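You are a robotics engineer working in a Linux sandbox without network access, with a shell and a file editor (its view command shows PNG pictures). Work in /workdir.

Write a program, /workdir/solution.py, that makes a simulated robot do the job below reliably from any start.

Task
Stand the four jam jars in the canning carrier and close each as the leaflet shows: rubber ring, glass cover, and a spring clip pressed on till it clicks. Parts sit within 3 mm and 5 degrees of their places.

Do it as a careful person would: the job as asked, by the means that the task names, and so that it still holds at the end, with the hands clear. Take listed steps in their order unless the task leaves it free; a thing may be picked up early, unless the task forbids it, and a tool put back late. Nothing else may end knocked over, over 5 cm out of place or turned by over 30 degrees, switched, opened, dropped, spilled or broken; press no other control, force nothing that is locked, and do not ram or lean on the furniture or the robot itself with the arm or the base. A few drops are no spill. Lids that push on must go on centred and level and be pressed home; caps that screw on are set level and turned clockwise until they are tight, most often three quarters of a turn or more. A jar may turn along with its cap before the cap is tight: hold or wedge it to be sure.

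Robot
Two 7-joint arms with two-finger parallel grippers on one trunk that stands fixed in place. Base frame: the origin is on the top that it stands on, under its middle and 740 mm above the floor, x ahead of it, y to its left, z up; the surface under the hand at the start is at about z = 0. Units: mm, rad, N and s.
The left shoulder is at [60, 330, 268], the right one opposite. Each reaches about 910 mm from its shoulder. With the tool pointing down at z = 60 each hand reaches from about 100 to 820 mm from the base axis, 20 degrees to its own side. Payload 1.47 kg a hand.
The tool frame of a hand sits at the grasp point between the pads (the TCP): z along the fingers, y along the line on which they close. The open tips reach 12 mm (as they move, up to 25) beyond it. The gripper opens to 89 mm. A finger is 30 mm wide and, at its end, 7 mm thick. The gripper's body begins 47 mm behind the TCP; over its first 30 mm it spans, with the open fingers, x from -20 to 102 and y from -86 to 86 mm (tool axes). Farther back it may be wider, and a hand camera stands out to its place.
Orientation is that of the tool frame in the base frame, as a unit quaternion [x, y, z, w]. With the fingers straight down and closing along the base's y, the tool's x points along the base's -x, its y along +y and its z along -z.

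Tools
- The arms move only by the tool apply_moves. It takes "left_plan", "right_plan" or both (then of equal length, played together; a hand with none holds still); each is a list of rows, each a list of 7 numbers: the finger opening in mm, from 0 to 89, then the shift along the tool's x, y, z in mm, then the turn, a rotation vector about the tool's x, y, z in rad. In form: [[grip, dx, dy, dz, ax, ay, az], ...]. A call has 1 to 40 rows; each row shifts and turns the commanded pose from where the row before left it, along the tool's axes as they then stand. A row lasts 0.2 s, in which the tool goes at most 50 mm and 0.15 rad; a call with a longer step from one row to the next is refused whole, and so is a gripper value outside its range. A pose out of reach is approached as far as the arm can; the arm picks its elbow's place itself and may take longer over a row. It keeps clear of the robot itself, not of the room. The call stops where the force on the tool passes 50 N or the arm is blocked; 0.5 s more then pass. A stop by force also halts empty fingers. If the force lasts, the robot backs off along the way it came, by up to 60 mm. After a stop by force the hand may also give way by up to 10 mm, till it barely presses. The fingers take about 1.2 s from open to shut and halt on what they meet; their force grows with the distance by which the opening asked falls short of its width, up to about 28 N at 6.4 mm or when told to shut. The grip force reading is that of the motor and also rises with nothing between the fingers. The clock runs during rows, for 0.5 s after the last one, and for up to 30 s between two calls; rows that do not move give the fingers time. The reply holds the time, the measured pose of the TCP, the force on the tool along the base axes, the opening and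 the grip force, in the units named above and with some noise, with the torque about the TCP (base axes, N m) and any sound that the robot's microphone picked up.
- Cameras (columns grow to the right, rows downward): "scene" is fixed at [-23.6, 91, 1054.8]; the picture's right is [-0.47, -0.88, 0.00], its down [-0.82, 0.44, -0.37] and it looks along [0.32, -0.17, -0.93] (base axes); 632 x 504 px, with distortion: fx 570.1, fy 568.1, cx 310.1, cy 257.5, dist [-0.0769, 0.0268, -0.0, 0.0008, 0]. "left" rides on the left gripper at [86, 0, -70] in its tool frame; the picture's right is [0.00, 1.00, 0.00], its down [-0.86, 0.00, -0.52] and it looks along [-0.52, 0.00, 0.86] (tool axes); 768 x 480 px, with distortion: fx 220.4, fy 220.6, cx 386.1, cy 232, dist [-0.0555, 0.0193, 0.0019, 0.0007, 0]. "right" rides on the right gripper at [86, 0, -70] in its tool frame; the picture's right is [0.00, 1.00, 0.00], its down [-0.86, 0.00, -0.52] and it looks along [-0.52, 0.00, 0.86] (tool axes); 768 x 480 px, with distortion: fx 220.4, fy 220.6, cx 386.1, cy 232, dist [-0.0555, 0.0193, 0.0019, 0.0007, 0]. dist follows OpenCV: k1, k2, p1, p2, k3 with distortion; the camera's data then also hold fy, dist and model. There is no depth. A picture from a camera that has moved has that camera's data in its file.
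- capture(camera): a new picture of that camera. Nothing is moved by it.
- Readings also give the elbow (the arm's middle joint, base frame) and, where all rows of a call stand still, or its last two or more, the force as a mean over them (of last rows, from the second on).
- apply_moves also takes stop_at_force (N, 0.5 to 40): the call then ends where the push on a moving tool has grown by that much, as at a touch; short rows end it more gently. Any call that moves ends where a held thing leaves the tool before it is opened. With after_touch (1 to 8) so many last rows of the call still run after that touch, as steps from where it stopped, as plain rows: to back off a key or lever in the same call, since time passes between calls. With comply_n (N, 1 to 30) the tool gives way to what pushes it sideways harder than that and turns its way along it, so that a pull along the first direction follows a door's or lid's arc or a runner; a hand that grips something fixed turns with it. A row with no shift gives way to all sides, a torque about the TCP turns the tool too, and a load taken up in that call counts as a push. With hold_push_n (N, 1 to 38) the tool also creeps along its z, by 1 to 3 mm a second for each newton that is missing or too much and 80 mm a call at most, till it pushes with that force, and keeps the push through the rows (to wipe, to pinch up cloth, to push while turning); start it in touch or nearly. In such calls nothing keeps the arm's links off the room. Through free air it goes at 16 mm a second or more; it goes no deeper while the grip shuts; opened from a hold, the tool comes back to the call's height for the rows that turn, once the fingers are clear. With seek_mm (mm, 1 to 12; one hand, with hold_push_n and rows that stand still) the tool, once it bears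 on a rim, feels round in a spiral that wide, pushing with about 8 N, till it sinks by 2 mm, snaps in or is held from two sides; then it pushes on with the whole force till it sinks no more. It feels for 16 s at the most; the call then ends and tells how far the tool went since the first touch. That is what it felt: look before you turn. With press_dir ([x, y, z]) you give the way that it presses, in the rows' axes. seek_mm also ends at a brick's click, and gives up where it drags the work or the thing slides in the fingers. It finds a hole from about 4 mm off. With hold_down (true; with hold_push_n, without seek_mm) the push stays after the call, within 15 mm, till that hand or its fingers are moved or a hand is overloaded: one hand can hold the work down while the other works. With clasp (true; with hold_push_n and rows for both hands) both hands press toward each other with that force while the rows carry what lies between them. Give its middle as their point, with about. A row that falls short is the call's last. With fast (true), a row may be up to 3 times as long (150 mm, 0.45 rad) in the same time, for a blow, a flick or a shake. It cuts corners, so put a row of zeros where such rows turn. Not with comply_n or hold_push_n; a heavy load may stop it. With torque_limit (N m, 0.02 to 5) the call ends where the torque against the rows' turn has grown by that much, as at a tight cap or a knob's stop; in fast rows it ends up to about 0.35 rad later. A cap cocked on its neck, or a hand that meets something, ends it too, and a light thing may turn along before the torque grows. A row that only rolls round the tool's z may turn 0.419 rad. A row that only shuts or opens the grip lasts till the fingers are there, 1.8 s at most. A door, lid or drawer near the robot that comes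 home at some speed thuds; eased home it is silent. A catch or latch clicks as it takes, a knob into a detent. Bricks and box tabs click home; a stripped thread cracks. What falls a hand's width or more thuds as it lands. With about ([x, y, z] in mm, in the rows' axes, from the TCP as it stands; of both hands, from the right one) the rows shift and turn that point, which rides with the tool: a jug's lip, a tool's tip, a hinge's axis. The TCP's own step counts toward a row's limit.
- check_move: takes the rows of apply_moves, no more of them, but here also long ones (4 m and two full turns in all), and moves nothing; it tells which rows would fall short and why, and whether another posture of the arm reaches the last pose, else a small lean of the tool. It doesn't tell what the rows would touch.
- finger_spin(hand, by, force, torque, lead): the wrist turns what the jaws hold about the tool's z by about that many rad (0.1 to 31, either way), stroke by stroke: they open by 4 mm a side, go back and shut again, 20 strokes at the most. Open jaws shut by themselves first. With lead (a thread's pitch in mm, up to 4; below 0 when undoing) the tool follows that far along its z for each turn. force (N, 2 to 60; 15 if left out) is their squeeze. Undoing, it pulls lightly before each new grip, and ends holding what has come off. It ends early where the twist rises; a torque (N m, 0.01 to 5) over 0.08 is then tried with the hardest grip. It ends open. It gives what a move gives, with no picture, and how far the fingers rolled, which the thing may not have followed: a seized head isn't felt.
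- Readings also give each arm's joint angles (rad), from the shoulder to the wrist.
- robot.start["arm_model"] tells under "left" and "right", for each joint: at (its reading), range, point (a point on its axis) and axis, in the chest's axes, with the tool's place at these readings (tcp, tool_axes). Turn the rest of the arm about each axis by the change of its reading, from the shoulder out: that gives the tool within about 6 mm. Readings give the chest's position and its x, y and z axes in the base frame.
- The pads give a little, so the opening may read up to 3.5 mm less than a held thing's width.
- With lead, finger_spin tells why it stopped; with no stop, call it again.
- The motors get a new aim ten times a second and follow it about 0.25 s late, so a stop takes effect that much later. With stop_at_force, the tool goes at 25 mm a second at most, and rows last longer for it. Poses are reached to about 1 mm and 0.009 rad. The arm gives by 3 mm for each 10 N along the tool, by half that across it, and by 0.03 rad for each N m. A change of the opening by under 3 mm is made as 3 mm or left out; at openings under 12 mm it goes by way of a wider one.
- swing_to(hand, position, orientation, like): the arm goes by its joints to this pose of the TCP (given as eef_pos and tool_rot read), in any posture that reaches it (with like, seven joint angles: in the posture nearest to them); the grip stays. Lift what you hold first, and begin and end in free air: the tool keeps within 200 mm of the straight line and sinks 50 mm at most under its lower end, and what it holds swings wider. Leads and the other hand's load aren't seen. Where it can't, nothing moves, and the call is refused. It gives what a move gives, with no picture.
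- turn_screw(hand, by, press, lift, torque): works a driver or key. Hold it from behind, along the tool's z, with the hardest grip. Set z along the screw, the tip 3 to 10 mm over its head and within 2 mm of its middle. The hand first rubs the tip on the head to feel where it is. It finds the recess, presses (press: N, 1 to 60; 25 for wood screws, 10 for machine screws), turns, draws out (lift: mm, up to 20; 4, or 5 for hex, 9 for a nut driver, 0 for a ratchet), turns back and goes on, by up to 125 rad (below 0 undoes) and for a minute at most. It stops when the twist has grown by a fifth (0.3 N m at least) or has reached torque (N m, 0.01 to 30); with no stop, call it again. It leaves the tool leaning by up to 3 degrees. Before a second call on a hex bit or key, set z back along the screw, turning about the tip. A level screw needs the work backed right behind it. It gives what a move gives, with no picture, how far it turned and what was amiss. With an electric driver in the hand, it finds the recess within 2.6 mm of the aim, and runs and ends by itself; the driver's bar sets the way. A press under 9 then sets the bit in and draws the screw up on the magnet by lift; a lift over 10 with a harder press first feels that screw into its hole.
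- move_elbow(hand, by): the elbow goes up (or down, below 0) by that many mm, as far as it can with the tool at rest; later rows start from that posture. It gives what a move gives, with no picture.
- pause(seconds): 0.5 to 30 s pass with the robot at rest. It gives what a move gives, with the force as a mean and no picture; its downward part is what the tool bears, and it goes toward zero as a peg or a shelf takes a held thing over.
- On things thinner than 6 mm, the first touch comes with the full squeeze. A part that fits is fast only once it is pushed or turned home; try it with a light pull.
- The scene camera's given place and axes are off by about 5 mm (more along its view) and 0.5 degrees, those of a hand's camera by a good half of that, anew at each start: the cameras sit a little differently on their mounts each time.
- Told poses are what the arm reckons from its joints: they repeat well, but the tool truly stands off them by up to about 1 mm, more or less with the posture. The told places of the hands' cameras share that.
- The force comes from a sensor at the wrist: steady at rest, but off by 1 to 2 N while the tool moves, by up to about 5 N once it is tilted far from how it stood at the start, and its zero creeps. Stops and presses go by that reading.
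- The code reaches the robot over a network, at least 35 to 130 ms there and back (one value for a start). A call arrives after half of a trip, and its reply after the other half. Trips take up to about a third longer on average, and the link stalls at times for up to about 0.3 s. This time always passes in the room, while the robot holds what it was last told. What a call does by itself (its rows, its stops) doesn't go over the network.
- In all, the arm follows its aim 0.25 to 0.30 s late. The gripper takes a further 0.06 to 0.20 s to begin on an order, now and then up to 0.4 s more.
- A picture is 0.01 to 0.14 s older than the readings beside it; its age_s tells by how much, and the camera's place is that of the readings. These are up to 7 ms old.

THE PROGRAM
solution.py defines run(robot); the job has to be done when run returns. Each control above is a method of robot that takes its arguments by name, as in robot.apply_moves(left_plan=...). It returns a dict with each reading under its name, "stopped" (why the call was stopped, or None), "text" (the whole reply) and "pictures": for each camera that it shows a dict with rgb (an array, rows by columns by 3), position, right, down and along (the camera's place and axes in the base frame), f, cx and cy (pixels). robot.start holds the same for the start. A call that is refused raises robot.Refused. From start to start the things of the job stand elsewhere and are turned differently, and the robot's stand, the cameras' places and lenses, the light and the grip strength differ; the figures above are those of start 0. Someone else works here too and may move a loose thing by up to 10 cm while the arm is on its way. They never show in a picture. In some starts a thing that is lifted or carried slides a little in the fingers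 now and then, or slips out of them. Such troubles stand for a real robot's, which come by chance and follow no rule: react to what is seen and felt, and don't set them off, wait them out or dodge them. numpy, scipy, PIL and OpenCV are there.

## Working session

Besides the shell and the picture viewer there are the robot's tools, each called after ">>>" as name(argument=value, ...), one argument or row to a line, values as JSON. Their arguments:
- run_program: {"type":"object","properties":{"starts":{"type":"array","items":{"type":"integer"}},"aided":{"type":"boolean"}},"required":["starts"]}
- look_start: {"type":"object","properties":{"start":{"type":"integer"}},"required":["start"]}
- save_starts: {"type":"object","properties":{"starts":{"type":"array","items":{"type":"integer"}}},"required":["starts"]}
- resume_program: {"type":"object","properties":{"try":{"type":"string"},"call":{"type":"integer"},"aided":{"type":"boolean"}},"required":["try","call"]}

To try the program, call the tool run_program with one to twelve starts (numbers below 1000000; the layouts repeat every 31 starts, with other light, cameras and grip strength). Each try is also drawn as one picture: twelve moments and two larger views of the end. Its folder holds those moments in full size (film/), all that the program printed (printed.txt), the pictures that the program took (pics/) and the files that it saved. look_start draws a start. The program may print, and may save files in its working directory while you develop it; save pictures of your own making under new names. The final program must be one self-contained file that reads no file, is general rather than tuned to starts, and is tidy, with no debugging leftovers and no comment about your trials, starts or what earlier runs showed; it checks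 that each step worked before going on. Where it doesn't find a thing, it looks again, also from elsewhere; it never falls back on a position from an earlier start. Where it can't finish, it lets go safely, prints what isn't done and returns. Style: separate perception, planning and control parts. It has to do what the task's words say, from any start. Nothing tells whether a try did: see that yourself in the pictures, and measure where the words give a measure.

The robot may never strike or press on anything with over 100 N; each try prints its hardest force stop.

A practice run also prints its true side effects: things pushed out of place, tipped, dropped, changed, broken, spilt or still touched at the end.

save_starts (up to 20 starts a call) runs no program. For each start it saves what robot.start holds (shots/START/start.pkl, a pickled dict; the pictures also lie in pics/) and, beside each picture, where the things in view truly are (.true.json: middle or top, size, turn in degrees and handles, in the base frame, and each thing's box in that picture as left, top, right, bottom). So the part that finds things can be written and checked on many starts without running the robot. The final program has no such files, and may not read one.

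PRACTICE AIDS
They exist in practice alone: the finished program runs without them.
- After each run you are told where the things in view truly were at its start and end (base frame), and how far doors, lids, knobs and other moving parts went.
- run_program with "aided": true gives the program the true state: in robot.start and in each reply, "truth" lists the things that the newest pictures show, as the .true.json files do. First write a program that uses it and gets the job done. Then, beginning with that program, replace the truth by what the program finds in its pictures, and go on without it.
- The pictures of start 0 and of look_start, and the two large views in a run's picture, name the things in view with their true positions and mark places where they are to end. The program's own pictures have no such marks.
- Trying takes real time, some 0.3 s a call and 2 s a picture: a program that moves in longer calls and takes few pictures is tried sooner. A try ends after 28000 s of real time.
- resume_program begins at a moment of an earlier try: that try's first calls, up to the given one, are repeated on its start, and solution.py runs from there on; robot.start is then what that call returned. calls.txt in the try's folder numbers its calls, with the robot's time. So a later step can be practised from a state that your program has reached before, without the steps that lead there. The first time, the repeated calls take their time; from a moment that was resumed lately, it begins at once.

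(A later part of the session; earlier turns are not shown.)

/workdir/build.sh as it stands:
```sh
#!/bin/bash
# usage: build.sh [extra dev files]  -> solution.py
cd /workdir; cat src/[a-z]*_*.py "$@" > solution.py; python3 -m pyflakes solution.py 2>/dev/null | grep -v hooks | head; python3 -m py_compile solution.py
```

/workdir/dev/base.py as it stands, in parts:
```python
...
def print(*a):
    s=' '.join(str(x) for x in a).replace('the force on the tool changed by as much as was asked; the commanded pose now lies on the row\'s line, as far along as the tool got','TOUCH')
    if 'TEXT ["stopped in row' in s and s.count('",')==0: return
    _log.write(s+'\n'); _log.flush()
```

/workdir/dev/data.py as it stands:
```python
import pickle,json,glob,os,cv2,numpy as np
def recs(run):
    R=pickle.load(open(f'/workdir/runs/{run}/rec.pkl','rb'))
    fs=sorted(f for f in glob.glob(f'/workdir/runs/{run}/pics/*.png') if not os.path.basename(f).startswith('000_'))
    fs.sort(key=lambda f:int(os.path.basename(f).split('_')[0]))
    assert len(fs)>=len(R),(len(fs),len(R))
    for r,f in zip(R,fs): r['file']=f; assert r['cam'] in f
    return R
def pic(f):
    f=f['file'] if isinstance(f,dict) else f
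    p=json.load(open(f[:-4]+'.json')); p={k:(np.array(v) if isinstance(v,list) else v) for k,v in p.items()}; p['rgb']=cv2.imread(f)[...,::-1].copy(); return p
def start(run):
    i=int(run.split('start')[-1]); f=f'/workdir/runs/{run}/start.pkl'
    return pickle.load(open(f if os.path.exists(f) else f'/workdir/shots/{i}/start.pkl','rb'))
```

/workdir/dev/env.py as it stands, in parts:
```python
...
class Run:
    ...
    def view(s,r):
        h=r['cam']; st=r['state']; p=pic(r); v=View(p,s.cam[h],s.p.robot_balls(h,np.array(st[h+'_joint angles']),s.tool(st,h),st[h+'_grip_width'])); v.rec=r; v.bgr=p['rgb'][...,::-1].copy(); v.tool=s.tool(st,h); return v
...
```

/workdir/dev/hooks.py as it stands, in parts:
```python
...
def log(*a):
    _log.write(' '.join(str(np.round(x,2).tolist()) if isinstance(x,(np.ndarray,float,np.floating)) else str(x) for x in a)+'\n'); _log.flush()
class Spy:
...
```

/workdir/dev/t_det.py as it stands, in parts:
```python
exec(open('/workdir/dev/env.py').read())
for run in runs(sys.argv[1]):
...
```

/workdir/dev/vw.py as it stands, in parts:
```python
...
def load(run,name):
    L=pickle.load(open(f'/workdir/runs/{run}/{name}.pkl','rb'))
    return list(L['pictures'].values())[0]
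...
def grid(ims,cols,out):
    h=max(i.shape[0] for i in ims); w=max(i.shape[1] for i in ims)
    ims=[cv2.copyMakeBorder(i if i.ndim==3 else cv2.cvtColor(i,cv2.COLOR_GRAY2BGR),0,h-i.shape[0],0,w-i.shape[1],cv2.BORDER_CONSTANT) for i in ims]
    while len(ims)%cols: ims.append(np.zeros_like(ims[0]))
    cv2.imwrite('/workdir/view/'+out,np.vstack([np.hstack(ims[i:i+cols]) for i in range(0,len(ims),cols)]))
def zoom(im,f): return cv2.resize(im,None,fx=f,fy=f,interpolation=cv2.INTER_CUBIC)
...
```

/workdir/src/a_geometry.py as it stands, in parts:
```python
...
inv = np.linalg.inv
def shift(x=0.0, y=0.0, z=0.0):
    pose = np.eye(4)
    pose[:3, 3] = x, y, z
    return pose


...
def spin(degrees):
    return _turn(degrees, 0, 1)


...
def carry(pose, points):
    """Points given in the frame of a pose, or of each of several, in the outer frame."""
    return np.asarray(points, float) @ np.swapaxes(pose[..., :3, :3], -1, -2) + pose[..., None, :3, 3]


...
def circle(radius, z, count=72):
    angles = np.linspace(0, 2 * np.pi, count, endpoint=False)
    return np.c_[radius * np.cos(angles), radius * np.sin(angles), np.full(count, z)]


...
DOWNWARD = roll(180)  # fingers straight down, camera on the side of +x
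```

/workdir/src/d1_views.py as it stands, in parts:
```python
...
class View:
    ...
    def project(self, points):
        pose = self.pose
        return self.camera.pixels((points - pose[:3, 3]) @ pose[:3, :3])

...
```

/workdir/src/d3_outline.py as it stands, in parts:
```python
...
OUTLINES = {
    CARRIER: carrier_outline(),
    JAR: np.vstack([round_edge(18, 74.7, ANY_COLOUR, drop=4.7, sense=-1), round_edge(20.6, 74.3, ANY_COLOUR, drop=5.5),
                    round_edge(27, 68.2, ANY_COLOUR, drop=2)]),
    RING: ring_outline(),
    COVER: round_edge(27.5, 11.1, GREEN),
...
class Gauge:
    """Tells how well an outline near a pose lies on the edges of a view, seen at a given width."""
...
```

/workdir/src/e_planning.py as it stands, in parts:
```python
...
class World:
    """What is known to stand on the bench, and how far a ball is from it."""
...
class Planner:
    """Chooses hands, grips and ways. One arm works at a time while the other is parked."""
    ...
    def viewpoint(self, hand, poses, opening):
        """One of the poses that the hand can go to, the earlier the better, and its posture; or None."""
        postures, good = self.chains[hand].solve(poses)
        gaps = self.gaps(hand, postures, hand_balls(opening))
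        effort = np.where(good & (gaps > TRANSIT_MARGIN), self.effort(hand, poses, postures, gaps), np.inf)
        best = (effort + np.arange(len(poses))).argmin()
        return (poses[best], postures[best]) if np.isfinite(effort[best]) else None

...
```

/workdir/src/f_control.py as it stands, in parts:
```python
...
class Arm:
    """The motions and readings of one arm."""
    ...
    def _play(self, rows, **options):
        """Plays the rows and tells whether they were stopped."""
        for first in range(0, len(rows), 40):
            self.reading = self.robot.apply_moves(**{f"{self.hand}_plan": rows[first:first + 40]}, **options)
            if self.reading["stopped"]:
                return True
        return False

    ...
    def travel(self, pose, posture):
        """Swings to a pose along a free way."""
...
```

>>> run_program(
  starts=[0,4],
  aided=true,
)

```text
start 0: the program ran to its end; ended at 2288 s after 1681 calls; force stops 0; side effects: none; picture: runs/013_start0/film.png
truly, at the start (base frame, mm): canning carrier middle [243.0, -74.0, 33.0], turned -159.0 degrees; fresh jam jar middle [265.0, 118.0, 38.0], turned 5.0 degrees; rubber sealing ring middle [283.0, -255.0, 17.0], turned -89.0 degrees; glass cover middle [437.0, 281.0, 6.0], turned -44.0 degrees; fresh jam jar middle [274.0, 322.0, 38.0], turned -41.0 degrees; rubber sealing ring middle [280.0, -345.0, 17.0], turned -90.0 degrees; glass cover middle [427.0, 92.0, 6.0], turned 97.0 degrees; fresh jam jar middle [309.0, 222.0, 38.0], turned -119.0 degrees; rubber sealing ring middle [370.0, -255.0, 17.0], turned -90.0 degrees; glass cover middle [413.0, 176.0, 6.0], turned -179.0 degrees; fresh jam jar middle [511.0, -142.0, 38.0], turned 75.0 degrees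; rubber sealing ring middle [370.0, -345.0, 17.0], turned -90.0 degrees; glass cover middle [445.0, -19.0, 6.0], turned -130.0 degrees; spring clip middle [232.0, -527.0, 7.0], turned 44.0 degrees; spring clip middle [168.0, -359.0, 7.0], turned -150.0 degrees; spring clip middle [508.0, -380.0, 7.0], turned 129.0 degrees
truly, at the end (base frame, mm): canning carrier middle [243.0, -74.0, 33.0], turned -159.0 degrees; fresh jam jar middle [269.0, -19.0, 43.0], turned 11.0 degrees; rubber sealing ring middle [189.0, -53.0, 75.0], turned 21.0 degrees; glass cover middle [437.0, 281.0, 6.0], turned -44.0 degrees; fresh jam jar middle [298.0, -98.0, 43.0], turned -50.0 degrees; rubber sealing ring middle [270.0, -24.0, 75.0], turned 19.0 degrees; glass cover middle [427.0, 92.0, 6.0], turned 97.0 degrees; fresh jam jar middle [188.0, -48.0, 43.0], turned 157.0 degrees; rubber sealing ring middle [221.0, -133.0, 75.0], turned 19.0 degrees; glass cover middle [413.0, 176.0, 6.0], turned -179.0 degrees; fresh jam jar middle [219.0, -129.0, 43.0], turned 81.0 degrees; rubber sealing ring middle [189.0, -52.0, 78.0], turned 21.0 degrees; glass cover middle [445.0, -19.0, 6.0], turned -130.0 degrees; spring clip middle [232.0, -527.0, 7.0], turned 44.0 degrees; spring clip middle [168.0, -359.0, 7.0], turned -150.0 degrees; spring clip middle [508.0, -380.0, 7.0], turned 129.0 degrees
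Not done: no ring can be brought to its place

start 4: the program ran to its end; ended at 1220 s after 909 calls; force stops 0; side effects: lt jam is still touched; picture: runs/013_start4/film.png
truly, at the start (base frame, mm): canning carrier middle [285.0, -80.0, 33.0], turned 95.0 degrees; fresh jam jar middle [105.0, 203.0, 38.0], turned 175.0 degrees; rubber sealing ring middle [285.0, -263.0, 17.0], turned -97.0 degrees; glass cover middle [247.0, 322.0, 6.0], turned 171.0 degrees; fresh jam jar middle [532.0, 285.0, 38.0], turned 133.0 degrees; rubber sealing ring middle [280.0, -342.0, 17.0], turned -89.0 degrees; glass cover middle [182.0, 95.0, 6.0], turned 15.0 degrees; fresh jam jar middle [515.0, 130.0, 38.0], turned -87.0 degrees; rubber sealing ring middle [369.0, -258.0, 17.0], turned -91.0 degrees; glass cover middle [482.0, -89.0, 6.0], turned -89.0 degrees; fresh jam jar middle [302.0, 119.0, 38.0], turned 179.0 degrees; rubber sealing ring middle [370.0, -345.0, 17.0], turned -90.0 degrees; glass cover middle [298.0, 406.0, 6.0], turned 148.0 degrees; spring clip middle [566.0, -376.0, 7.0], turned 88.0 degrees; spring clip middle [501.0, -465.0, 7.0], turned 163.0 degrees; spring clip middle [178.0, -512.0, 7.0], turned -25.0 degrees
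truly, at the end (base frame, mm): canning carrier middle [285.0, -80.0, 33.0], turned 95.0 degrees; fresh jam jar middle [331.0, 100.0, 42.0], turned -94.0 degrees; rubber sealing ring middle [285.0, -263.0, 17.0], turned -97.0 degrees; glass cover middle [247.0, 322.0, 6.0], turned 171.0 degrees; fresh jam jar middle [247.0, -125.0, 43.0], turned 64.0 degrees; rubber sealing ring middle [280.0, -342.0, 17.0], turned -89.0 degrees; glass cover middle [182.0, 95.0, 6.0], turned 15.0 degrees; fresh jam jar middle [239.0, -41.0, 43.0], turned 173.0 degrees; rubber sealing ring middle [369.0, -258.0, 17.0], turned -91.0 degrees; glass cover middle [482.0, -89.0, 6.0], turned -89.0 degrees; fresh jam jar middle [325.0, -32.0, 43.0], turned 167.0 degrees; rubber sealing ring middle [370.0, -345.0, 17.0], turned -90.0 degrees; glass cover middle [298.0, 406.0, 6.0], turned 148.0 degrees; spring clip middle [566.0, -376.0, 7.0], turned 88.0 degrees; spring clip middle [501.0, -465.0, 7.0], turned 163.0 degrees; spring clip middle [178.0, -512.0, 7.0], turned -25.0 degrees
Not done: a jar did not go down into its place
```

```bash
cd /workdir; grep -nE "MOVE|TROUBLE|PLACED|STOCK|leaflet|END|REFUSED" runs/013_start0/log.txt | cut -c1-170 | head -50; echo; grep -nE "MOVE|TROUBLE|PLACED|END|REFUSED" runs/013_start4/log.txt | cut -c1-150 | head -24
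```

```text
43:leaflet [593.26, 44.13] -4.16 0.27
65:leaflet [595.22, 44.37] -4.34 0.37
66:STOCK [('jar', 508, -142, 0, 0), ('jar', 275, 323, 0, 0), ('jar', 310, 223, 0, 0), ('jar', 266, 119, 0, 0), ('ring', 375, -255, 15, 0), ('ring', 285, -345, 15, 0), ('r
67:MOVE left jar [266.0, 119.0, 0.0] -> seat [268.0, -19.0, 5.0] tilt 0 w 54 cost 0.86
115:PLACED jar [-0.25, -0.15] 0.0
116:MOVE left jar [508.0, -142.0, 0.0] -> seat [220.0, -127.0, 5.0] tilt 0 w 54 cost 0.92
162:PLACED jar [0.66, 0.15] 0.0
163:MOVE left jar [310.0, 223.0, 0.0] -> seat [190.0, -50.0, 5.0] tilt 0 w 54 cost 1.01
180:MOVE left jar [315.0, 214.0, 0.0] -> seat [190.0, -50.0, 5.0] tilt 0 w 54 cost 1.01
187:MOVE left jar [310.0, 223.0, 0.0] -> seat [190.0, -50.0, 5.0] tilt 0 w 54 cost 1.01
232:PLACED jar [-0.1, 0.29] 0.0
233:MOVE right jar [275.0, 323.0, 0.0] -> seat [296.0, -99.0, 5.0] tilt 0 w 54 cost 2.44
282:PLACED jar [-0.14, 0.46] 0.0
283:MOVE right ring [288.0, -255.0, 15.0] -> seat [188.0, -50.0, 73.0] tilt 8 w 10 cost 7.81
329:TROUBLE a ring is not in its place
371:STOCK [('ring', 285, -345, 15, 0), ('ring', 374, -255, 15, 0), ('ring', 374, -345, 15, 0), ('cover', 437, 282, 0, 0), ('cover', 427, 92, 0, 0), ('cover', 444, -18, 0,
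425:STOCK [('ring', 284, -345, 15, 1), ('ring', 375, -345, 15, 0), ('ring', 375, -255, 15, 1), ('cover', 444, -19, 0, 0), ('cover', 437, 281, 0, 0), ('cover', 427, 92, 0,
426:MOVE right ring [375.0, -345.0, 15.0] -> seat [188.0, -51.0, 73.0] tilt 20 w 10 cost 7.9
472:PLACED ring [-2.46, 0.34] 0.89
473:MOVE right ring [284.0, -345.0, 15.0] -> seat [269.0, -19.0, 73.0] tilt 20 w 10 cost 8.0
521:PLACED ring [-0.04, -0.12] -0.17
522:MOVE right ring [375.0, -255.0, 15.0] -> seat [220.0, -129.0, 73.0] tilt 8 w 10 cost 2.74
570:PLACED ring [0.03, -1.91] -3.71
571:TROUBLE no ring can be brought to its place
613:STOCK [('cover', 437, 282, 0, 0), ('cover', 427, 92, 0, 0), ('cover', 444, -18, 0, 0), ('cover', 412, 177, 0, 0), ('clip', 507, -380, 0, -141), ('clip', 381, -506, 0,
667:STOCK [('cover', 444, -19, 0, 0), ('cover', 437, 281, 0, 0), ('cover', 413, 177, 0, 0), ('cover', 427, 92, 0, 0), ('clip', 381, -506, 0, 1), ('clip', 507, -380, 0, -1
668:TROUBLE no ring can be brought to its place
711:STOCK [('cover', 437, 282, 0, 0), ('cover', 427, 92, 0, 0), ('cover', 444, -19, 0, 0), ('cover', 412, 177, 0, 0), ('clip', 507, -380, 0, -141), ('clip', 381, -506, 0,
765:STOCK [('cover', 444, -19, 0, 0), ('cover', 437, 281, 0, 0), ('cover', 427, 92, 0, 0), ('cover', 413, 176, 0, 0), ('clip', 381, -506, 0, 1), ('clip', 507, -380, 0, -1
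766:TROUBLE no ring can be brought to its place
809:STOCK [('cover', 427, 92, 0, 0), ('cover', 437, 282, 0, 0), ('cover', 444, -18, 0, 0), ('cover', 412, 177, 0, 0), ('clip', 507, -380, 0, -141), ('clip', 381, -506, 0,
863:STOCK [('cover', 444, -19, 0, 0), ('cover', 427, 92, 0, 0), ('cover', 412, 176, 0, 0), ('cover', 437, 281, 0, 0), ('clip', 381, -506, 0, 1), ('clip', 507, -380, 0, -1
864:TROUBLE no ring can be brought to its place
907:STOCK [('cover', 437, 282, 0, 0), ('cover', 427, 93, 0, 0), ('cover', 445, -18, 0, 0), ('cover', 412, 177, 0, 0), ('clip', 507, -380, 0, -141), ('clip', 381, -505, 0,
961:STOCK [('cover', 444, -19, 0, 0), ('cover', 437, 281, 0, 0), ('cover', 427, 92, 0, 0), ('cover', 412, 176, 0, 0), ('clip', 382, -506, 0, 1), ('clip', 507, -380, 0, -1
962:TROUBLE no ring can be brought to its place
1005:STOCK [('cover', 437, 282, 0, 0), ('cover', 445, -18, 0, 0), ('cover', 427, 92, 0, 0), ('cover', 412, 177, 0, 0), ('clip', 507, -380, 0, -141), ('clip', 381, -506, 0
1059:STOCK [('cover', 444, -19, 0, 0), ('cover', 437, 281, 0, 0), ('cover', 413, 177, 0, 0), ('cover', 427, 92, 0, 0), ('clip', 381, -506, 0, 1), ('clip', 507, -380, 0, -
1060:TROUBLE no ring can be brought to its place
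1103:STOCK [('cover', 436, 282, 0, 0), ('cover', 427, 93, 0, 0), ('cover', 444, -18, 0, 0), ('cover', 412, 177, 0, 0), ('clip', 507, -380, 0, -141), ('clip', 381, -506, 0
1157:STOCK [('cover', 444, -19, 0, 0), ('cover', 437, 281, 0, 0), ('cover', 427, 92, 0, 0), ('cover', 413, 176, 0, 0), ('clip', 381, -506, 0, 1), ('clip', 507, -380, 0, -
1158:TROUBLE no ring can be brought to its place
1201:STOCK [('cover', 437, 282, 0, 0), ('cover', 445, -18, 0, 0), ('cover', 427, 92, 0, 0), ('cover', 412, 177, 0, 0), ('clip', 507, -380, 0, -141), ('clip', 381, -505, 0
1255:STOCK [('cover', 444, -19, 0, 0), ('cover', 437, 281, 0, 0), ('cover', 427, 92, 0, 0), ('cover', 412, 176, 0, 0), ('clip', 382, -506, 0, 1), ('clip', 507, -380, 0, -
1256:TROUBLE no ring can be brought to its place
1299:STOCK [('cover', 437, 282, 0, 0), ('cover', 445, -18, 0, 0), ('cover', 427, 93, 0, 0), ('cover', 412, 177, 0, 0), ('clip', 507, -380, 0, -141), ('clip', 381, -506, 0
1353:STOCK [('cover', 444, -19, 0, 0), ('cover', 437, 282, 0, 0), ('cover', 427, 92, 0, 0), ('cover', 413, 177, 0, 0), ('clip', 381, -506, 0, 1), ('clip', 507, -380, 0, -
1354:TROUBLE no ring can be brought to its place
1397:STOCK [('cover', 437, 282, 0, 0), ('cover', 444, -19, 0, 0), ('cover', 427, 93, 0, 0), ('cover', 412, 177, 0, 0), ('clip', 507, -380, 0, -141), ('clip', 381, -505, 0
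1451:STOCK [('cover', 444, -19, 0, 0), ('cover', 437, 281, 0, 0), ('cover', 427, 92, 0, 0), ('cover', 412, 177, 0, 0), ('clip', 382, -506, 0, 1), ('clip', 507, -380, 0, -

67:MOVE left jar [303.0, 120.0, 0.0] -> seat [324.0, -34.0, 5.0] tilt 0 w 54 cost 0.78
113:PLACED jar [-2.51, 1.05] 0.0
114:MOVE left jar [531.0, 285.0, 0.0] -> seat [250.0, -126.0, 5.0] tilt 0 w 54 cost 0.79
160:PLACED jar [-0.14, 0.74] 0.0
161:MOVE left jar [514.0, 130.0, 0.0] -> seat [240.0, -42.0, 5.0] tilt 0 w 54 cost 1.19
205:PLACED jar [-0.88, -0.2] 0.0
206:MOVE left jar [108.0, 203.0, 0.0] -> seat [330.0, -118.0, 5.0] tilt 30 w 54 cost 6.03
224:TROUBLE a jar is not where it was seen
267:MOVE right jar [108.0, 203.0, 0.0] -> seat [330.0, -118.0, 5.0] tilt 30 w 54 cost 6.09
269:217 swing_to REFUSED it found no way there; nothing moved {'hand': 'right', 'position': [107.1874519658439, 203.11616714390135, 169.38607801760514
270:TROUBLE the arm refused a swing (it found no way there; nothing moved)
313:MOVE left jar [108.0, 203.0, 0.0] -> seat [330.0, -118.0, 5.0] tilt 30 w 54 cost 6.03
330:TROUBLE a jar is not where it was seen
373:MOVE right jar [108.0, 203.0, 0.0] -> seat [330.0, -118.0, 5.0] tilt 30 w 54 cost 6.19
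392:MOVE right jar [114.0, 199.0, 0.0] -> seat [330.0, -118.0, 5.0] tilt 15 w 54 cost 5.54
394:329 swing_to REFUSED it found no way there; nothing moved {'hand': 'right', 'position': [113.81743812286126, 199.7938422440083, 169.1999039316878]
395:TROUBLE the arm refused a swing (it found no way there; nothing moved)
438:MOVE left jar [108.0, 203.0, 0.0] -> seat [330.0, -118.0, 5.0] tilt 30 w 54 cost 6.03
452:TROUBLE a jar is not where it was seen
495:MOVE right jar [108.0, 203.0, 0.0] -> seat [330.0, -118.0, 5.0] tilt 30 w 54 cost 6.19
512:MOVE right jar [116.0, 199.0, 0.0] -> seat [330.0, -118.0, 5.0] tilt 15 w 54 cost 5.39
514:436 swing_to REFUSED it found no way there; nothing moved {'hand': 'right', 'position': [115.93734020525385, 199.48754508806425, 169.1999039316878
515:TROUBLE the arm refused a swing (it found no way there; nothing moved)
558:MOVE left jar [108.0, 203.0, 0.0] -> seat [330.0, -118.0, 5.0] tilt 30 w 54 cost 6.03
```

```bash
cd /workdir && cat > lg <<'E'
#!/bin/bash
# lg run from to : compact log
sed -n "$2,$3p" /workdir/runs/$1/log.txt | sed -E 's/ q \[.*\]//; s/ t [0-9.]+ [0-9]+//; s/, /,/g; s/  +/ /g; s/apply/a/; s/capture (left|right) work/cap/' | cut -c1-${4:-130}
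E
chmod +x lg; ./lg 013_start0 283 329; ./lg 013_start4 206 224; ./lg 013_start4 373 392
```

```text
MOVE right ring [288.0,-255.0,15.0] -> seat [188.0,-50.0,73.0] tilt 8 w 10 cost 7.81
218 a r [298.5,-97.7,174.5] F [0.2,-0.2,-1.0] w 20.8 0.0 
219 swing r [247.2,-256.0,93.3] F [0.4,-0.1,-0.7] w 20.8 0.0 dq 0.02 
220 a r [247.4,-255.7,93.4] F [0.2,0.0,-0.9] w 20.8 0.0 
221 cap
 measure ring s 0.46 d [-0.5,-0.4,0.0] [0.0,0.0,-0.8] err [ 0. -0. -0.5] yaw -0
222 a r [246.3,-255.6,50.4] F [-0.1,-0.2,-0.9] w 20.4 0.0 
223 a r [246.1,-255.8,50.8] F [0.2,-0.6,-1.1] w 20.8 0.0 
224 a r [247.5,-255.7,51.0] F [0.3,-0.7,-0.7] w 20.8 0.1 
225 a r [246.2,-255.0,50.9] F [0.3,-0.4,-1.0] w 20.8 0.1 
226 cap
 measure ring s 0.51 d [-0.3,0.3,0.0] [0.0,0.0,0.4] err [-0.3 0.3 -0.5] yaw 0
227 a r [246.2,-256.0,38.9] F [0.1,-0.4,-0.8] w 20.8 0.0 
228 a r [246.7,-254.9,37.6] F [0.1,-0.5,-0.9] w 20.8 0.1 
229 a r [245.9,-256.1,39.1] F [0.2,-0.3,-1.0] w 20.8 0.2 
230 a r [246.8,-255.0,38.4] F [0.2,-0.4,-0.9] w 20.8 0.0 
231 cap
 measure ring s 0.52 d [-0.0,-0.1,0.0] [0.0,0.0,1.1] err [-0.3 0.1 -0.5] yaw 1
232 a r [246.8,-254.9,38.4] F [0.0,-0.3,-0.7] w 10.0 28.0 
233 a r [246.1,-255.7,93.7] F [0.4,-0.3,-1.1] w 10.0 28.0 
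234 cap
 hand ring s 0.53 d [0.5,-0.3,0.0] [-0.0,0.0,-3.1] err [-0.5 -0.3 -0.3] yaw -2
 slid ring s 0.53 d [1.0,-0.4,0.8] [0.2,-1.6,0.3] err [-0.1 -0.6 0.4] yaw 2
235 swing r [201.4,-87.5,151.6] F [0.4,-0.1,-0.6] w 10.0 27.7 dq 0.02 
236 a r [201.6,-87.7,151.5] F [0.3,-0.1,-0.5] w 10.0 28.3 
237 cap
 hand ring s 0.52 d [0.1,0.4,-0.0] [-0.0,0.0,-0.2] err [-0.3 0.6 -0.2] yaw -2
 slid ring s 0.54 d [0.3,0.3,0.8] [-0.0,0.6,0.1] err [-0.3 0.8 0.6] yaw -1
 measure jar s 0.5 d [0.9,-0.1,0.0] [0.0,0.0,0.0] err [-0.6 -0.6 -0.5]
238 a r [203.2,-88.1,111.2] F [0.2,-0.1,-0.6] w 10.0 27.7 
239 a r [203.0,-88.5,111.4] F [0.2,-0.4,-0.7] w 10.0 28.2 
240 cap
 hand ring s 0.49 d [-0.5,0.3,0.0] [0.0,-0.0,-0.9] err [-1. -0.3 -0.5] yaw -3
 slid ring s 0.51 d [0.3,0.3,1.6] [-0.2,-0.7,-0.2] err [-1.3 0.4 1.1] yaw -2
 measure jar s 0.49 d [-0.0,0.2,0.0] [0.0,0.0,0.0] err [-0.4 -0.7 -0.5]
241 a r [203.8,-87.8,111.9] F [0.0,-0.4,-0.7] w 10.0 28.2 
242 a r [203.3,-86.1,111.0] F [0.3,0.0,-0.5] w 10.0 27.9 
243 a r [203.6,-87.9,111.8] F [0.3,-0.1,-0.4] w 10.0 28.3 
244 a r [204.1,-87.1,111.4] F [0.2,-0.3,-0.3] w 10.0 28.0 
245 a r [203.9,-86.9,101.2] F [0.0,-0.2,-0.5] w 10.0 27.6 STOP stopped in row 7 (right hand): the force on the tool changed by as 
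246 a r [203.4,-87.7,96.3] F [-0.1,0.1,-0.1] w 10.0 28.1 STOP stopped in row 5 (right hand): the force on the tool changed by as m
247 a r [203.6,-87.5,96.1] F [0.6,0.4,-0.1] w 10.0 28.2 STOP stopped in row 2 (right hand): the force on the tool changed by as mu
248 a r [203.6,-87.5,96.1] F [0.4,0.2,-0.2] w 20.0 0.1 
249 a r [202.8,-87.4,151.4] F [0.2,-0.2,-0.6] w 20.0 0.0 
250 cap
 measure ring s 0.3 d [1.4,-1.4,0.0] [0.0,0.0,0.7] err [ 0.8 1.4 -0.5] yaw -2
TROUBLE a ring is not in its place
MOVE left jar [108.0,203.0,0.0] -> seat [330.0,-118.0,5.0] tilt 30 w 54 cost 6.03
161 a l [238.3,-41.6,174.0] F [0.2,0.6,0.9] w 77.5 0.1 
162 swing l [108.1,204.0,169.7] F [0.2,0.6,0.6] w 77.5 0.1 dq 0.03 
163 a l [108.1,203.9,169.7] F [0.6,0.8,0.7] w 77.5 0.0 
164 cap
 measure jar s 0.42 d [-1.0,-2.2,0.0] [0.0,0.0,0.0] err [ 0.6 0.2 -0.5]
165 a l [104.9,204.3,107.5] F [0.3,0.7,0.7] w 77.5 0.0 
166 a l [104.9,204.3,107.4] F [0.5,0.7,0.8] w 77.5 0.1 
167 a l [105.9,204.3,107.5] F [0.7,0.6,0.9] w 77.5 0.1 
168 a l [105.9,204.3,107.5] F [0.6,0.5,0.9] w 77.5 0.1 
169 cap
 measure jar s 0.45 d [-0.8,0.3,0.0] [0.0,0.0,0.0] err [ 0.6 1. -0.5]
170 a l [105.0,204.9,64.8] F [0.6,0.9,1.2] w 77.5 0.1 
171 a l [105.0,204.9,64.9] F [0.5,0.6,1.0] w 77.5 0.1 
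172 a l [106.1,204.3,63.6] F [0.5,0.6,1.5] w 77.5 0.0 
173 a l [104.9,204.8,64.6] F [0.8,0.7,1.0] w 77.5 0.0 
174 cap
 measure jar s 0.26 d [0.5,-2.0,0.0] [0.0,0.0,0.0] err [-1.1 0.1 -0.5]
TROUBLE a jar is not where it was seen
MOVE right jar [108.0,203.0,0.0] -> seat [330.0,-118.0,5.0] tilt 30 w 54 cost 6.19
313 a r [359.8,-59.6,329.4] F [0.0,-0.1,0.5] w 78.1 0.1 
314 swing r [107.5,203.4,169.5] F [-0.7,0.1,0.8] w 78.1 0.0 dq 0.09 
315 a r [107.5,203.2,169.4] F [-0.5,0.0,0.6] w 78.1 0.0 
316 cap
 measure jar s 0.39 d [-2.0,-1.0,0.0] [0.0,0.0,0.0] err [ 0.8 -0.2 -0.5]
317 a r [104.4,203.3,107.7] F [-0.6,-0.2,0.2] w 78.1 0.1 
318 a r [105.3,202.9,107.9] F [-0.6,-0.1,0.5] w 78.1 0.0 
319 a r [104.1,203.3,107.8] F [-0.8,0.1,0.8] w 78.1 0.1 
320 a r [105.6,203.6,107.8] F [-1.0,-0.3,0.2] w 78.1 0.1 
321 cap
 measure jar s 0.39 d [1.0,0.2,0.0] [0.0,0.0,0.0] err [ 1.8 -0.5 -0.5]
322 a r [106.8,202.5,63.9] F [-0.1,-0.2,0.4] w 78.1 0.0 
323 a r [105.5,203.6,64.8] F [-0.4,-0.5,0.1] w 78.1 0.2 
324 a r [105.9,203.2,63.9] F [-0.7,-0.3,0.5] w 78.1 0.1 
325 a r [106.1,203.1,65.5] F [-0.4,-0.3,0.6] w 78.1 0.0 
326 cap
 measure jar s 0.29 d [7.9,1.0,0.0] [0.0,0.0,0.0] err [ 9.2 -3.5 -0.5]
327 a r [106.3,201.8,124.9] F [-0.4,0.0,0.4] w 78.1 0.1 
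MOVE right jar [114.0,199.0,0.0] -> seat [330.0,-118.0,5.0] tilt 15 w 54 cost 5.54
```

```bash
cd /workdir && cat > dev/show.py <<'E'
"show.py run n1 n2 ... : pictures of capture calls with the fitted outlines (n or a-b; -r raw)"
exec(open('/workdir/dev/env.py').read())
ims=[]; raw='-r' in sys.argv; args=[a for a in sys.argv[1:] if a[0]!='-']; half=int(os.environ.get('HALF',70)); f=float(os.environ.get('F',2))
for a in args:
    if 'start' in a: r=Run(a); N=pickle.load(open(f'/workdir/runs/{a}/notes.pkl','rb')); continue
    lo,hi=map(int,(a.split('-')*2)[:2])
    for i,rec in enumerate(r.R):
        if lo<=rec['n']<=hi:
            v=r.view(rec); ns=[n for n in N if n['rec']==i and n['what']!='slid']
            cs=[v.project(carry(n['pose'],OUTLINES[globals()[n['kind']]][:,:3])).mean(0) for n in ns if n['kind']!='CARRIER' or len(ns)==1]
            c=(np.mean(cs,0) if cs else np.array([386.,240])).round()
            im=zoom(cv2.getRectSubPix(v.bgr,(2*half+1,2*half+1),tuple(map(float,c))),f); im=(255*(im/255.)**0.75).astype(np.uint8)
            for n in ns*(not raw):
                g=Gauge(v,OUTLINES[globals()[n['kind']]],n['pose'],1e-4); P=v.project(carry(n['pose'],g.inner[::2]))
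                for p in ((P-c+half+0.5)*f-0.5): cv2.circle(im,(int(p[0]*16),int(p[1]*16)),12,(0,255,255) if n['what']=='hand' else (0,255,0),-1,cv2.LINE_AA,4)
            cv2.putText(im,'%s:%d'%(r.name.split('start')[1],rec['n']),(3,12),0,0.45,(255,255,255)); ims.append(im)
grid(ims,min(len(ims),int(1450/ims[0].shape[1])),'a.png')
E
grep -n capture runs/013_start0/log.txt | awk -F'[: ]' '$1>283&&$1<330{printf $2" "}'; grep -n capture runs/013_start4/log.txt | awk -F'[: ]' '($1>206&&$1<225)||($1>373&&$1<392){printf $2" "}'
```

```text
221 226 231 234 237 240 250 164 169 174 316 321 326 
```

```bash
cd /workdir && python3 dev/show.py 013_start0 231-250 013_start4 164-174 326
```

```text
(no output)
```

View /workdir/view/a.png

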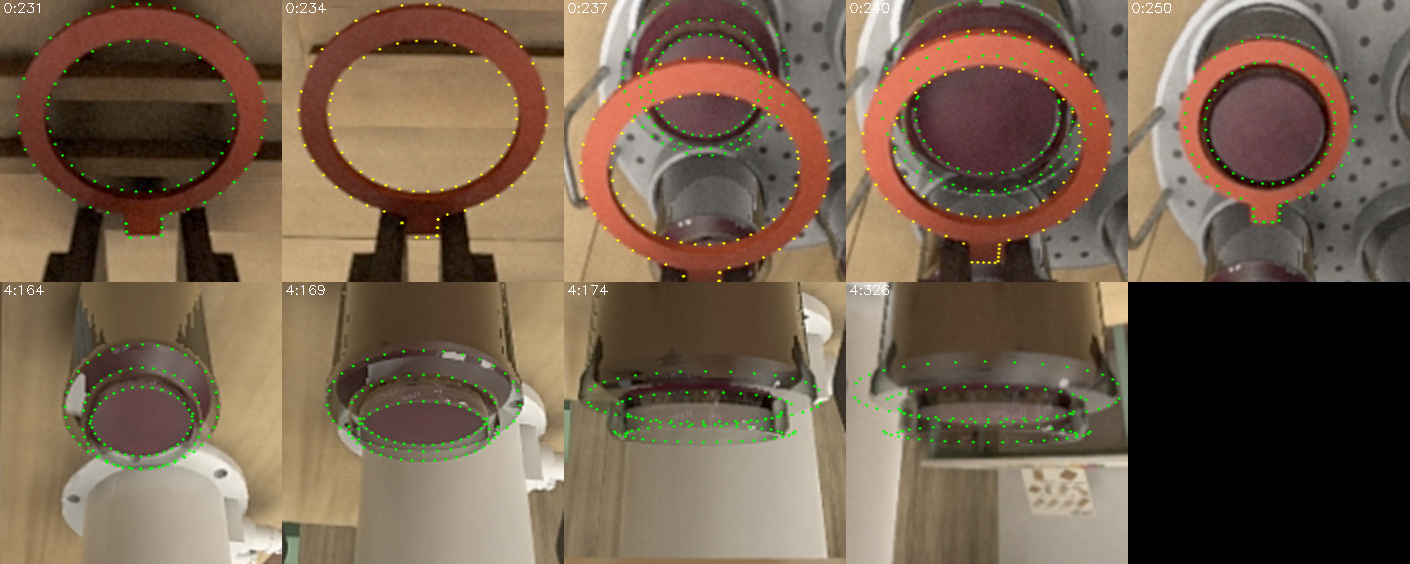

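```bash
cd /workdir && cat > dev/ex9.py <<'E'
def run(robot):
    robot=Spy(robot); w=World(); p=Planner(robot.start,w); a=Arm(robot,'right',p)
    v=p.viewpoint('right',(shift(300,-150,200)@spin(30)@DOWNWARD)[None],88); a.travel(*v)
    def seq(name,rows,n,**k):
        P0=a.pose; out=[]
        for i in range(n):
            a._play([[a.opening,*r] for r in rows],**k); d=inv(P0)@a.pose; out.append([*d[:3,3],*Rotation.from_matrix(d[:3,:3]).as_rotvec(degrees=True)])
        out=np.array(out); print(name)
        for c in range(3): print('  ','xyz'[c],' '.join('%.1f'%x for x in out[:,c]))
        print('   rot sd',out[:,3:].std(0).round(2))
    Z=[0]*6
    seq('zero',[Z],5)
    seq('x+0.3',[[0.3,0,0,0,0,0]],14); seq('x-0.3',[[-0.3,0,0,0,0,0]],14)
    seq('z+2',[[0,0,2,0,0,0]],14); seq('z-2',[[0,0,-2,0,0,0]],14)
    seq('z+2 then still',[[0,0,2,0,0,0],Z,Z,Z,Z],10)
    seq('down-up 10',[[0,0,10,0,0,0],[0,0,-10,0,0,0]],10)
    seq('z+0.02',[[0,0,0.02,0,0,0]],10)
    seq('z+4 touch',[[0,0,1,0,0,0]]*4,10,stop_at_force=5)
E
./build.sh dev/hooks.py dev/ex9.py
```

```text
(no output)
```

>>> run_program(
  starts=[0],
)

```text
start 0: the program ran to its end; ended at 98 s after 103 calls; force stops 0; side effects: none; picture: runs/014_start0/film.png
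truly, at the start (base frame, mm): canning carrier middle [243.0, -74.0, 33.0], turned -159.0 degrees; fresh jam jar middle [265.0, 118.0, 38.0], turned 5.0 degrees; rubber sealing ring middle [283.0, -255.0, 17.0], turned -89.0 degrees; glass cover middle [437.0, 281.0, 6.0], turned -44.0 degrees; fresh jam jar middle [274.0, 322.0, 38.0], turned -41.0 degrees; rubber sealing ring middle [280.0, -345.0, 17.0], turned -90.0 degrees; glass cover middle [427.0, 92.0, 6.0], turned 97.0 degrees; fresh jam jar middle [309.0, 222.0, 38.0], turned -119.0 degrees; rubber sealing ring middle [370.0, -255.0, 17.0], turned -90.0 degrees; glass cover middle [413.0, 176.0, 6.0], turned -179.0 degrees; fresh jam jar middle [511.0, -142.0, 38.0], turned 75.0 degrees; rubber sealing ring middle [370.0, -345.0, 17.0], turned -90.0 degrees; glass cover middle [445.0, -19.0, 6.0], turned -130.0 degrees; spring clip middle [232.0, -527.0, 7.0], turned 44.0 degrees; spring clip middle [168.0, -359.0, 7.0], turned -150.0 degrees; spring clip middle [508.0, -380.0, 7.0], turned 129.0 degrees
truly, at the end (base frame, mm): canning carrier middle [243.0, -74.0, 33.0], turned -159.0 degrees; fresh jam jar middle [265.0, 118.0, 38.0], turned 5.0 degrees; rubber sealing ring middle [283.0, -255.0, 17.0], turned -89.0 degrees; glass cover middle [437.0, 281.0, 6.0], turned -44.0 degrees; fresh jam jar middle [274.0, 322.0, 38.0], turned -41.0 degrees; rubber sealing ring middle [280.0, -345.0, 17.0], turned -90.0 degrees; glass cover middle [427.0, 92.0, 6.0], turned 97.0 degrees; fresh jam jar middle [309.0, 222.0, 38.0], turned -119.0 degrees; rubber sealing ring middle [370.0, -255.0, 17.0], turned -90.0 degrees; glass cover middle [413.0, 176.0, 6.0], turned -179.0 degrees; fresh jam jar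 middle [511.0, -142.0, 38.0], turned 75.0 degrees; rubber sealing ring middle [370.0, -345.0, 17.0], turned -90.0 degrees; glass cover middle [445.0, -19.0, 6.0], turned -130.0 degrees; spring clip middle [232.0, -527.0, 7.0], turned 44.0 degrees; spring clip middle [168.0, -359.0, 7.0], turned -150.0 degrees; spring clip middle [508.0, -380.0, 7.0], turned 129.0 degrees
zero
   x -0.1 -0.1 -0.1 -0.1 -0.1
   y -0.1 -0.1 -0.1 -0.1 -0.1
   z -0.0 -0.0 -0.0 -0.0 -0.0
   rot sd [0. 0. 0.]
x+0.3
   x 0.0 0.0 1.1 1.1 1.1 1.6 2.4 2.4 2.4 2.4 3.2 3.6 3.7 3.7
   y -0.0 -0.0 -0.7 -0.6 -0.6 0.4 0.0 0.0 0.0 0.0 -0.7 0.1 0.1 0.1
   z 0.0 0.0 0.4 0.3 0.4 0.1 0.3 0.2 0.2 0.2 -0.9 -0.6 -0.7 -0.6
   rot sd [0. 0. 0.]
x-0.3
   x 0.0 0.0 -0.1 -1.2 -1.2 -1.2 -1.2 -1.2 -2.3 -2.6 -2.5 -3.5 -3.6 -3.6
   y -0.0 -0.0 0.1 -0.2 -0.1 -0.1 -0.1 -0.1 0.2 -0.6 -0.4 -0.1 -0.0 -0.0
   z 0.0 0.0 -0.0 -0.0 -0.0 -0.0 -0.0 -0.0 -0.0 0.3 0.3 0.1 0.2 0.2
   rot sd [0. 0. 0.]
z+2
   x 0.0 -0.1 -0.2 -0.2 -0.3 -0.3 -0.4 -0.4 0.1 0.1 -0.2 -0.2 -0.2 -0.3
   y -0.1 0.0 -0.1 0.1 -0.1 0.0 0.1 0.0 -0.1 -0.1 0.2 -0.1 0.3 -0.1
   z 2.0 4.3 6.2 8.4 9.7 11.7 14.0 16.0 18.3 20.7 21.7 24.3 26.0 27.9
   rot sd [0. 0. 0.]
z-2
   x -0.1 -0.1 -0.0 0.1 0.1 -0.2 -0.1 -0.1 0.4 0.1 0.1 0.6 0.2 0.2
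   y 0.0 0.2 0.2 0.1 0.1 -0.0 0.0 0.0 -0.0 0.0 0.0 0.2 -0.1 -0.1
   z -1.8 -3.8 -5.8 -7.7 -10.3 -12.3 -13.6 -15.6 -17.2 -19.3 -21.8 -23.7 -26.0 -28.0
   rot sd [0. 0. 0.]
z+2 then still
   x 0.1 0.0 0.2 0.1 -0.0 -0.1 -0.0 -0.1 -0.1 -0.1
   y 0.1 0.1 0.1 0.1 0.2 0.2 0.0 0.2 0.1 0.0
   z 2.1 4.2 6.2 8.4 10.3 12.6 14.2 16.2 18.5 20.5
   rot sd [0. 0. 0.]
down-up 10
   x -0.3 0.0 -0.0 -0.2 -0.5 -0.2 -0.3 0.1 -0.0 0.2
   y 0.1 -0.0 0.1 0.1 0.1 0.1 0.2 -0.0 0.1 -0.2
   z -0.7 -0.3 -0.3 -0.0 -0.2 -0.4 -0.4 -0.5 -1.0 -0.9
   rot sd [0. 0. 0.]
z+0.02
   x -0.4 -0.4 -0.4 -0.4 -0.4 -0.4 -0.4 -0.4 -0.4 -0.4
   y 0.3 0.3 0.3 0.3 0.3 0.3 0.3 0.3 0.3 0.3
   z 0.3 0.3 0.3 0.3 0.3 0.3 0.3 0.3 0.3 0.3
   rot sd [0. 0. 0.]
z+4 touch
   x 0.1 0.2 0.2 0.5 0.5 0.2 0.3 0.2 -0.1 -0.0
   y 0.2 0.0 0.0 -0.1 -0.5 -0.3 -0.2 -0.2 -0.1 -0.0
   z 4.0 8.7 12.2 16.8 20.1 24.1 28.7 32.6 36.0 40.4
   rot sd [0. 0. 0.]
```

```bash
cd /workdir && ./lg 013_start0 498 521; ./lg 013_start0 547 570;  ./lg 013_start4 90 113; python3 dev/show.py -r 013_start0 250 $(awk 'NR>450&&NR<571&&/capture/{print $1}' runs/013_start0/log.txt | tr '\n' ' ')
```

```text
397 swing r [280.6,-51.9,153.8] F [0.2,0.4,0.0] w 10.0 28.0 dq 0.05 
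398 a r [281.1,-53.6,153.6] F [0.2,0.2,-0.2] w 10.0 27.8 
399 cap
 hand ring s 0.55 d [0.7,0.6,0.0] [0.0,0.0,2.2] err [-0.3 0.6 -0.4] yaw 1
 slid ring s 0.56 d [1.4,0.6,0.7] [0.3,-0.9,1.9] err [-0.5 1.2 0.2] yaw 0
 measure jar s 0.52 d [0.1,-1.1,0.0] [0.0,0.0,0.0] err [-0.7 -0.2 -0.5]
400 a r [281.8,-55.0,113.3] F [0.2,0.4,-0.2] w 10.0 28.1 
401 a r [281.7,-55.3,113.8] F [0.4,0.0,0.0] w 10.0 27.9 
402 cap
 hand ring s 0.52 d [-0.9,0.3,-0.0] [-0.0,-0.0,0.5] err [-0.8 -0.8 -0.2] yaw 1
 slid ring s 0.54 d [0.5,0.2,1.3] [0.6,-1.8,-0.1] err [-1.2 0.5 1. ] yaw 0
 measure jar s 0.52 d [-0.2,-0.1,0.0] [0.0,0.0,0.0] err [-0.9 -0.2 -0.5]
403 a r [280.7,-54.4,113.9] F [0.3,0.3,-0.2] w 10.0 27.9 
404 a r [281.1,-54.6,113.0] F [0.3,0.4,-0.3] w 10.0 27.9 
405 a r [281.7,-53.6,113.9] F [0.5,0.3,-0.1] w 10.0 27.9 
406 a r [279.8,-55.4,113.8] F [0.2,0.3,-0.2] w 10.0 27.7 
407 a r [279.7,-54.7,103.8] F [0.5,0.4,-0.4] w 10.0 27.7 STOP stopped in row 7 (right hand): the force on the tool changed by as m
408 a r [280.9,-54.5,98.3] F [0.4,0.6,0.1] w 10.0 27.6 STOP stopped in row 5 (right hand): the force on the tool changed by as muc
409 a r [280.8,-54.6,98.3] F [0.2,0.1,0.4] w 10.0 27.9 STOP stopped in row 2 (right hand): the force on the tool changed by as muc
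410 a r [280.8,-54.6,98.2] F [0.2,0.3,-0.6] w 20.0 0.0 
411 a r [281.3,-54.6,153.4] F [0.3,0.3,-0.4] w 20.0 0.1 
412 cap
 measure ring s 0.4 d [-0.0,-0.1,0.0] [0.0,0.0,-0.2] err [-0.4 0.1 -0.5] yaw 1
PLACED ring [-0.04,-0.12] -0.17
432 cap
 hand ring s 0.53 d [0.6,0.8,0.0] [0.0,0.0,1.0] err [-0.3 0.1 0.1] yaw 2
 slid ring s 0.54 d [1.0,0.8,0.8] [0.7,-0.8,1.3] err [-0.4 0.4 0.9] yaw 2
 measure jar s 0.5 d [-0.3,-1.2,0.0] [0.0,0.0,0.0] err [-0.3 -0.9 -0.5]
433 a r [232.1,-169.4,112.0] F [0.6,-0.2,-0.6] w 10.0 27.7 
434 a r [232.2,-169.2,112.1] F [0.6,-0.2,-0.7] w 10.0 27.8 
435 a r [231.7,-169.3,110.7] F [0.6,0.0,-0.5] w 10.0 27.9 
436 a r [233.0,-169.5,111.1] F [0.3,-0.2,-0.6] w 10.0 28.0 
437 cap
 hand ring s 0.5 d [0.0,0.3,0.0] [-0.0,-0.0,-0.3] err [-0.5 0.1 0.2] yaw 2
 slid ring s 0.49 d [0.5,0.2,0.8] [-0.0,-1.5,-0.0] err [-0.6 0.5 1. ] yaw 2
 measure jar s 0.48 d [0.1,0.1,0.0] [0.0,0.0,0.0] err [-0.2 -0.9 -0.5]
438 a r [233.2,-168.9,111.7] F [0.4,0.2,-0.7] w 10.0 28.5 
439 a r [233.3,-168.8,111.8] F [0.4,-0.1,-0.8] w 10.0 28.0 
440 a r [232.9,-169.5,110.7] F [0.3,-0.1,-0.3] w 10.0 27.5 
441 a r [233.0,-168.9,111.6] F [0.6,0.2,-0.4] w 10.0 28.0 
442 a r [233.5,-168.8,96.7] F [0.5,-0.2,0.0] w 10.0 28.0 STOP stopped in row 10 (right hand): the force on the tool changed by as 
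443 a r [233.5,-168.7,96.7] F [0.5,0.2,-0.1] w 10.0 27.7 STOP stopped in row 2 (right hand): the force on the tool changed by as m
444 a r [233.4,-168.8,96.7] F [0.3,0.1,-0.1] w 10.0 27.8 STOP stopped in row 2 (right hand): the force on the tool changed by as m
445 a r [233.5,-168.8,96.7] F [0.4,-0.1,-0.4] w 20.0 0.0 
446 a r [233.4,-168.9,151.6] F [0.3,-0.1,-0.7] w 20.0 0.0 
447 cap
 measure ring s 0.31 d [0.0,-1.9,0.0] [0.0,0.0,-3.7] err [ 0.8 -0. -0.5] yaw -2
PLACED ring [0.03,-1.91] -3.71
81 swing l [324.7,-32.5,174.4] F [0.4,0.4,-2.0] w 54.0 27.8 dq 0.13 
82 a l [324.3,-33.8,174.3] F [0.4,0.4,-1.9] w 54.0 28.1 
83 cap
 hand jar s 0.46 d [1.9,0.2,0.0] [0.0,-0.0,0.0] err [ 1.7 -1.5 1.3]
 slid jar s 0.5 d [-3.2,0.5,-0.7] [0.0,4.6,-0.0] err [0.8 0.4 0.5]
 measure carrier s 0.35 d [-0.5,-1.5,0.0] [0.0,0.0,-0.0] err [ 2.7 -0. -0.5] yaw -0
84 a l [324.9,-33.3,98.8] F [-0.1,0.3,-1.7] w 54.0 27.9 
85 a l [324.7,-33.2,100.4] F [-0.2,0.5,-2.0] w 54.0 27.8 
86 a l [324.8,-33.1,99.0] F [0.2,0.4,-2.3] w 54.0 28.1 
87 a l [324.7,-33.0,99.2] F [0.1,0.2,-2.2] w 54.0 27.0 
88 cap
 hand jar s 0.51 d [0.8,-0.5,0.0] [0.0,-0.0,-0.0] err [ 1.8 -2.5 1.2]
 slid jar s 0.53 d [-2.9,-0.0,-1.7] [0.0,1.4,-0.0] err [ 0.6 -0. -0.5]
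 measure carrier s 0.33 d [-0.0,0.0,0.0] [0.0,0.0,0.1] err [ 2.7 -0.1 -0.5] yaw -0
89 a l [325.1,-31.9,99.4] F [0.2,0.3,-2.2] w 54.0 27.5 
90 a l [325.0,-32.0,99.4] F [0.1,0.2,-1.9] w 54.0 28.1 
91 a l [324.6,-32.0,70.6] F [0.6,0.1,-2.1] w 54.0 28.0 STOP stopped in row 16 (left hand): the force on the tool changed by as muc
92 a l [324.7,-32.0,70.6] F [0.4,0.1,-1.7] w 54.0 28.0 STOP stopped in row 2 (left hand): the force on the tool changed by as much
93 a l [324.7,-32.0,70.5] F [0.5,0.2,-1.7] w 54.0 28.3 STOP stopped in row 3 (left hand): the force on the tool changed by as much
94 a l [324.6,-32.0,70.5] F [0.4,0.5,0.6] w 78.5 0.0 
95 a l [324.7,-31.7,176.6] F [0.3,0.2,0.6] w 78.5 0.1 
96 cap
 measure jar s 0.54 d [-2.5,1.1,0.0] [0.0,0.0,0.0] err [ 1.3 0.1 -0.5]
PLACED jar [-2.51,1.05] 0.0
```

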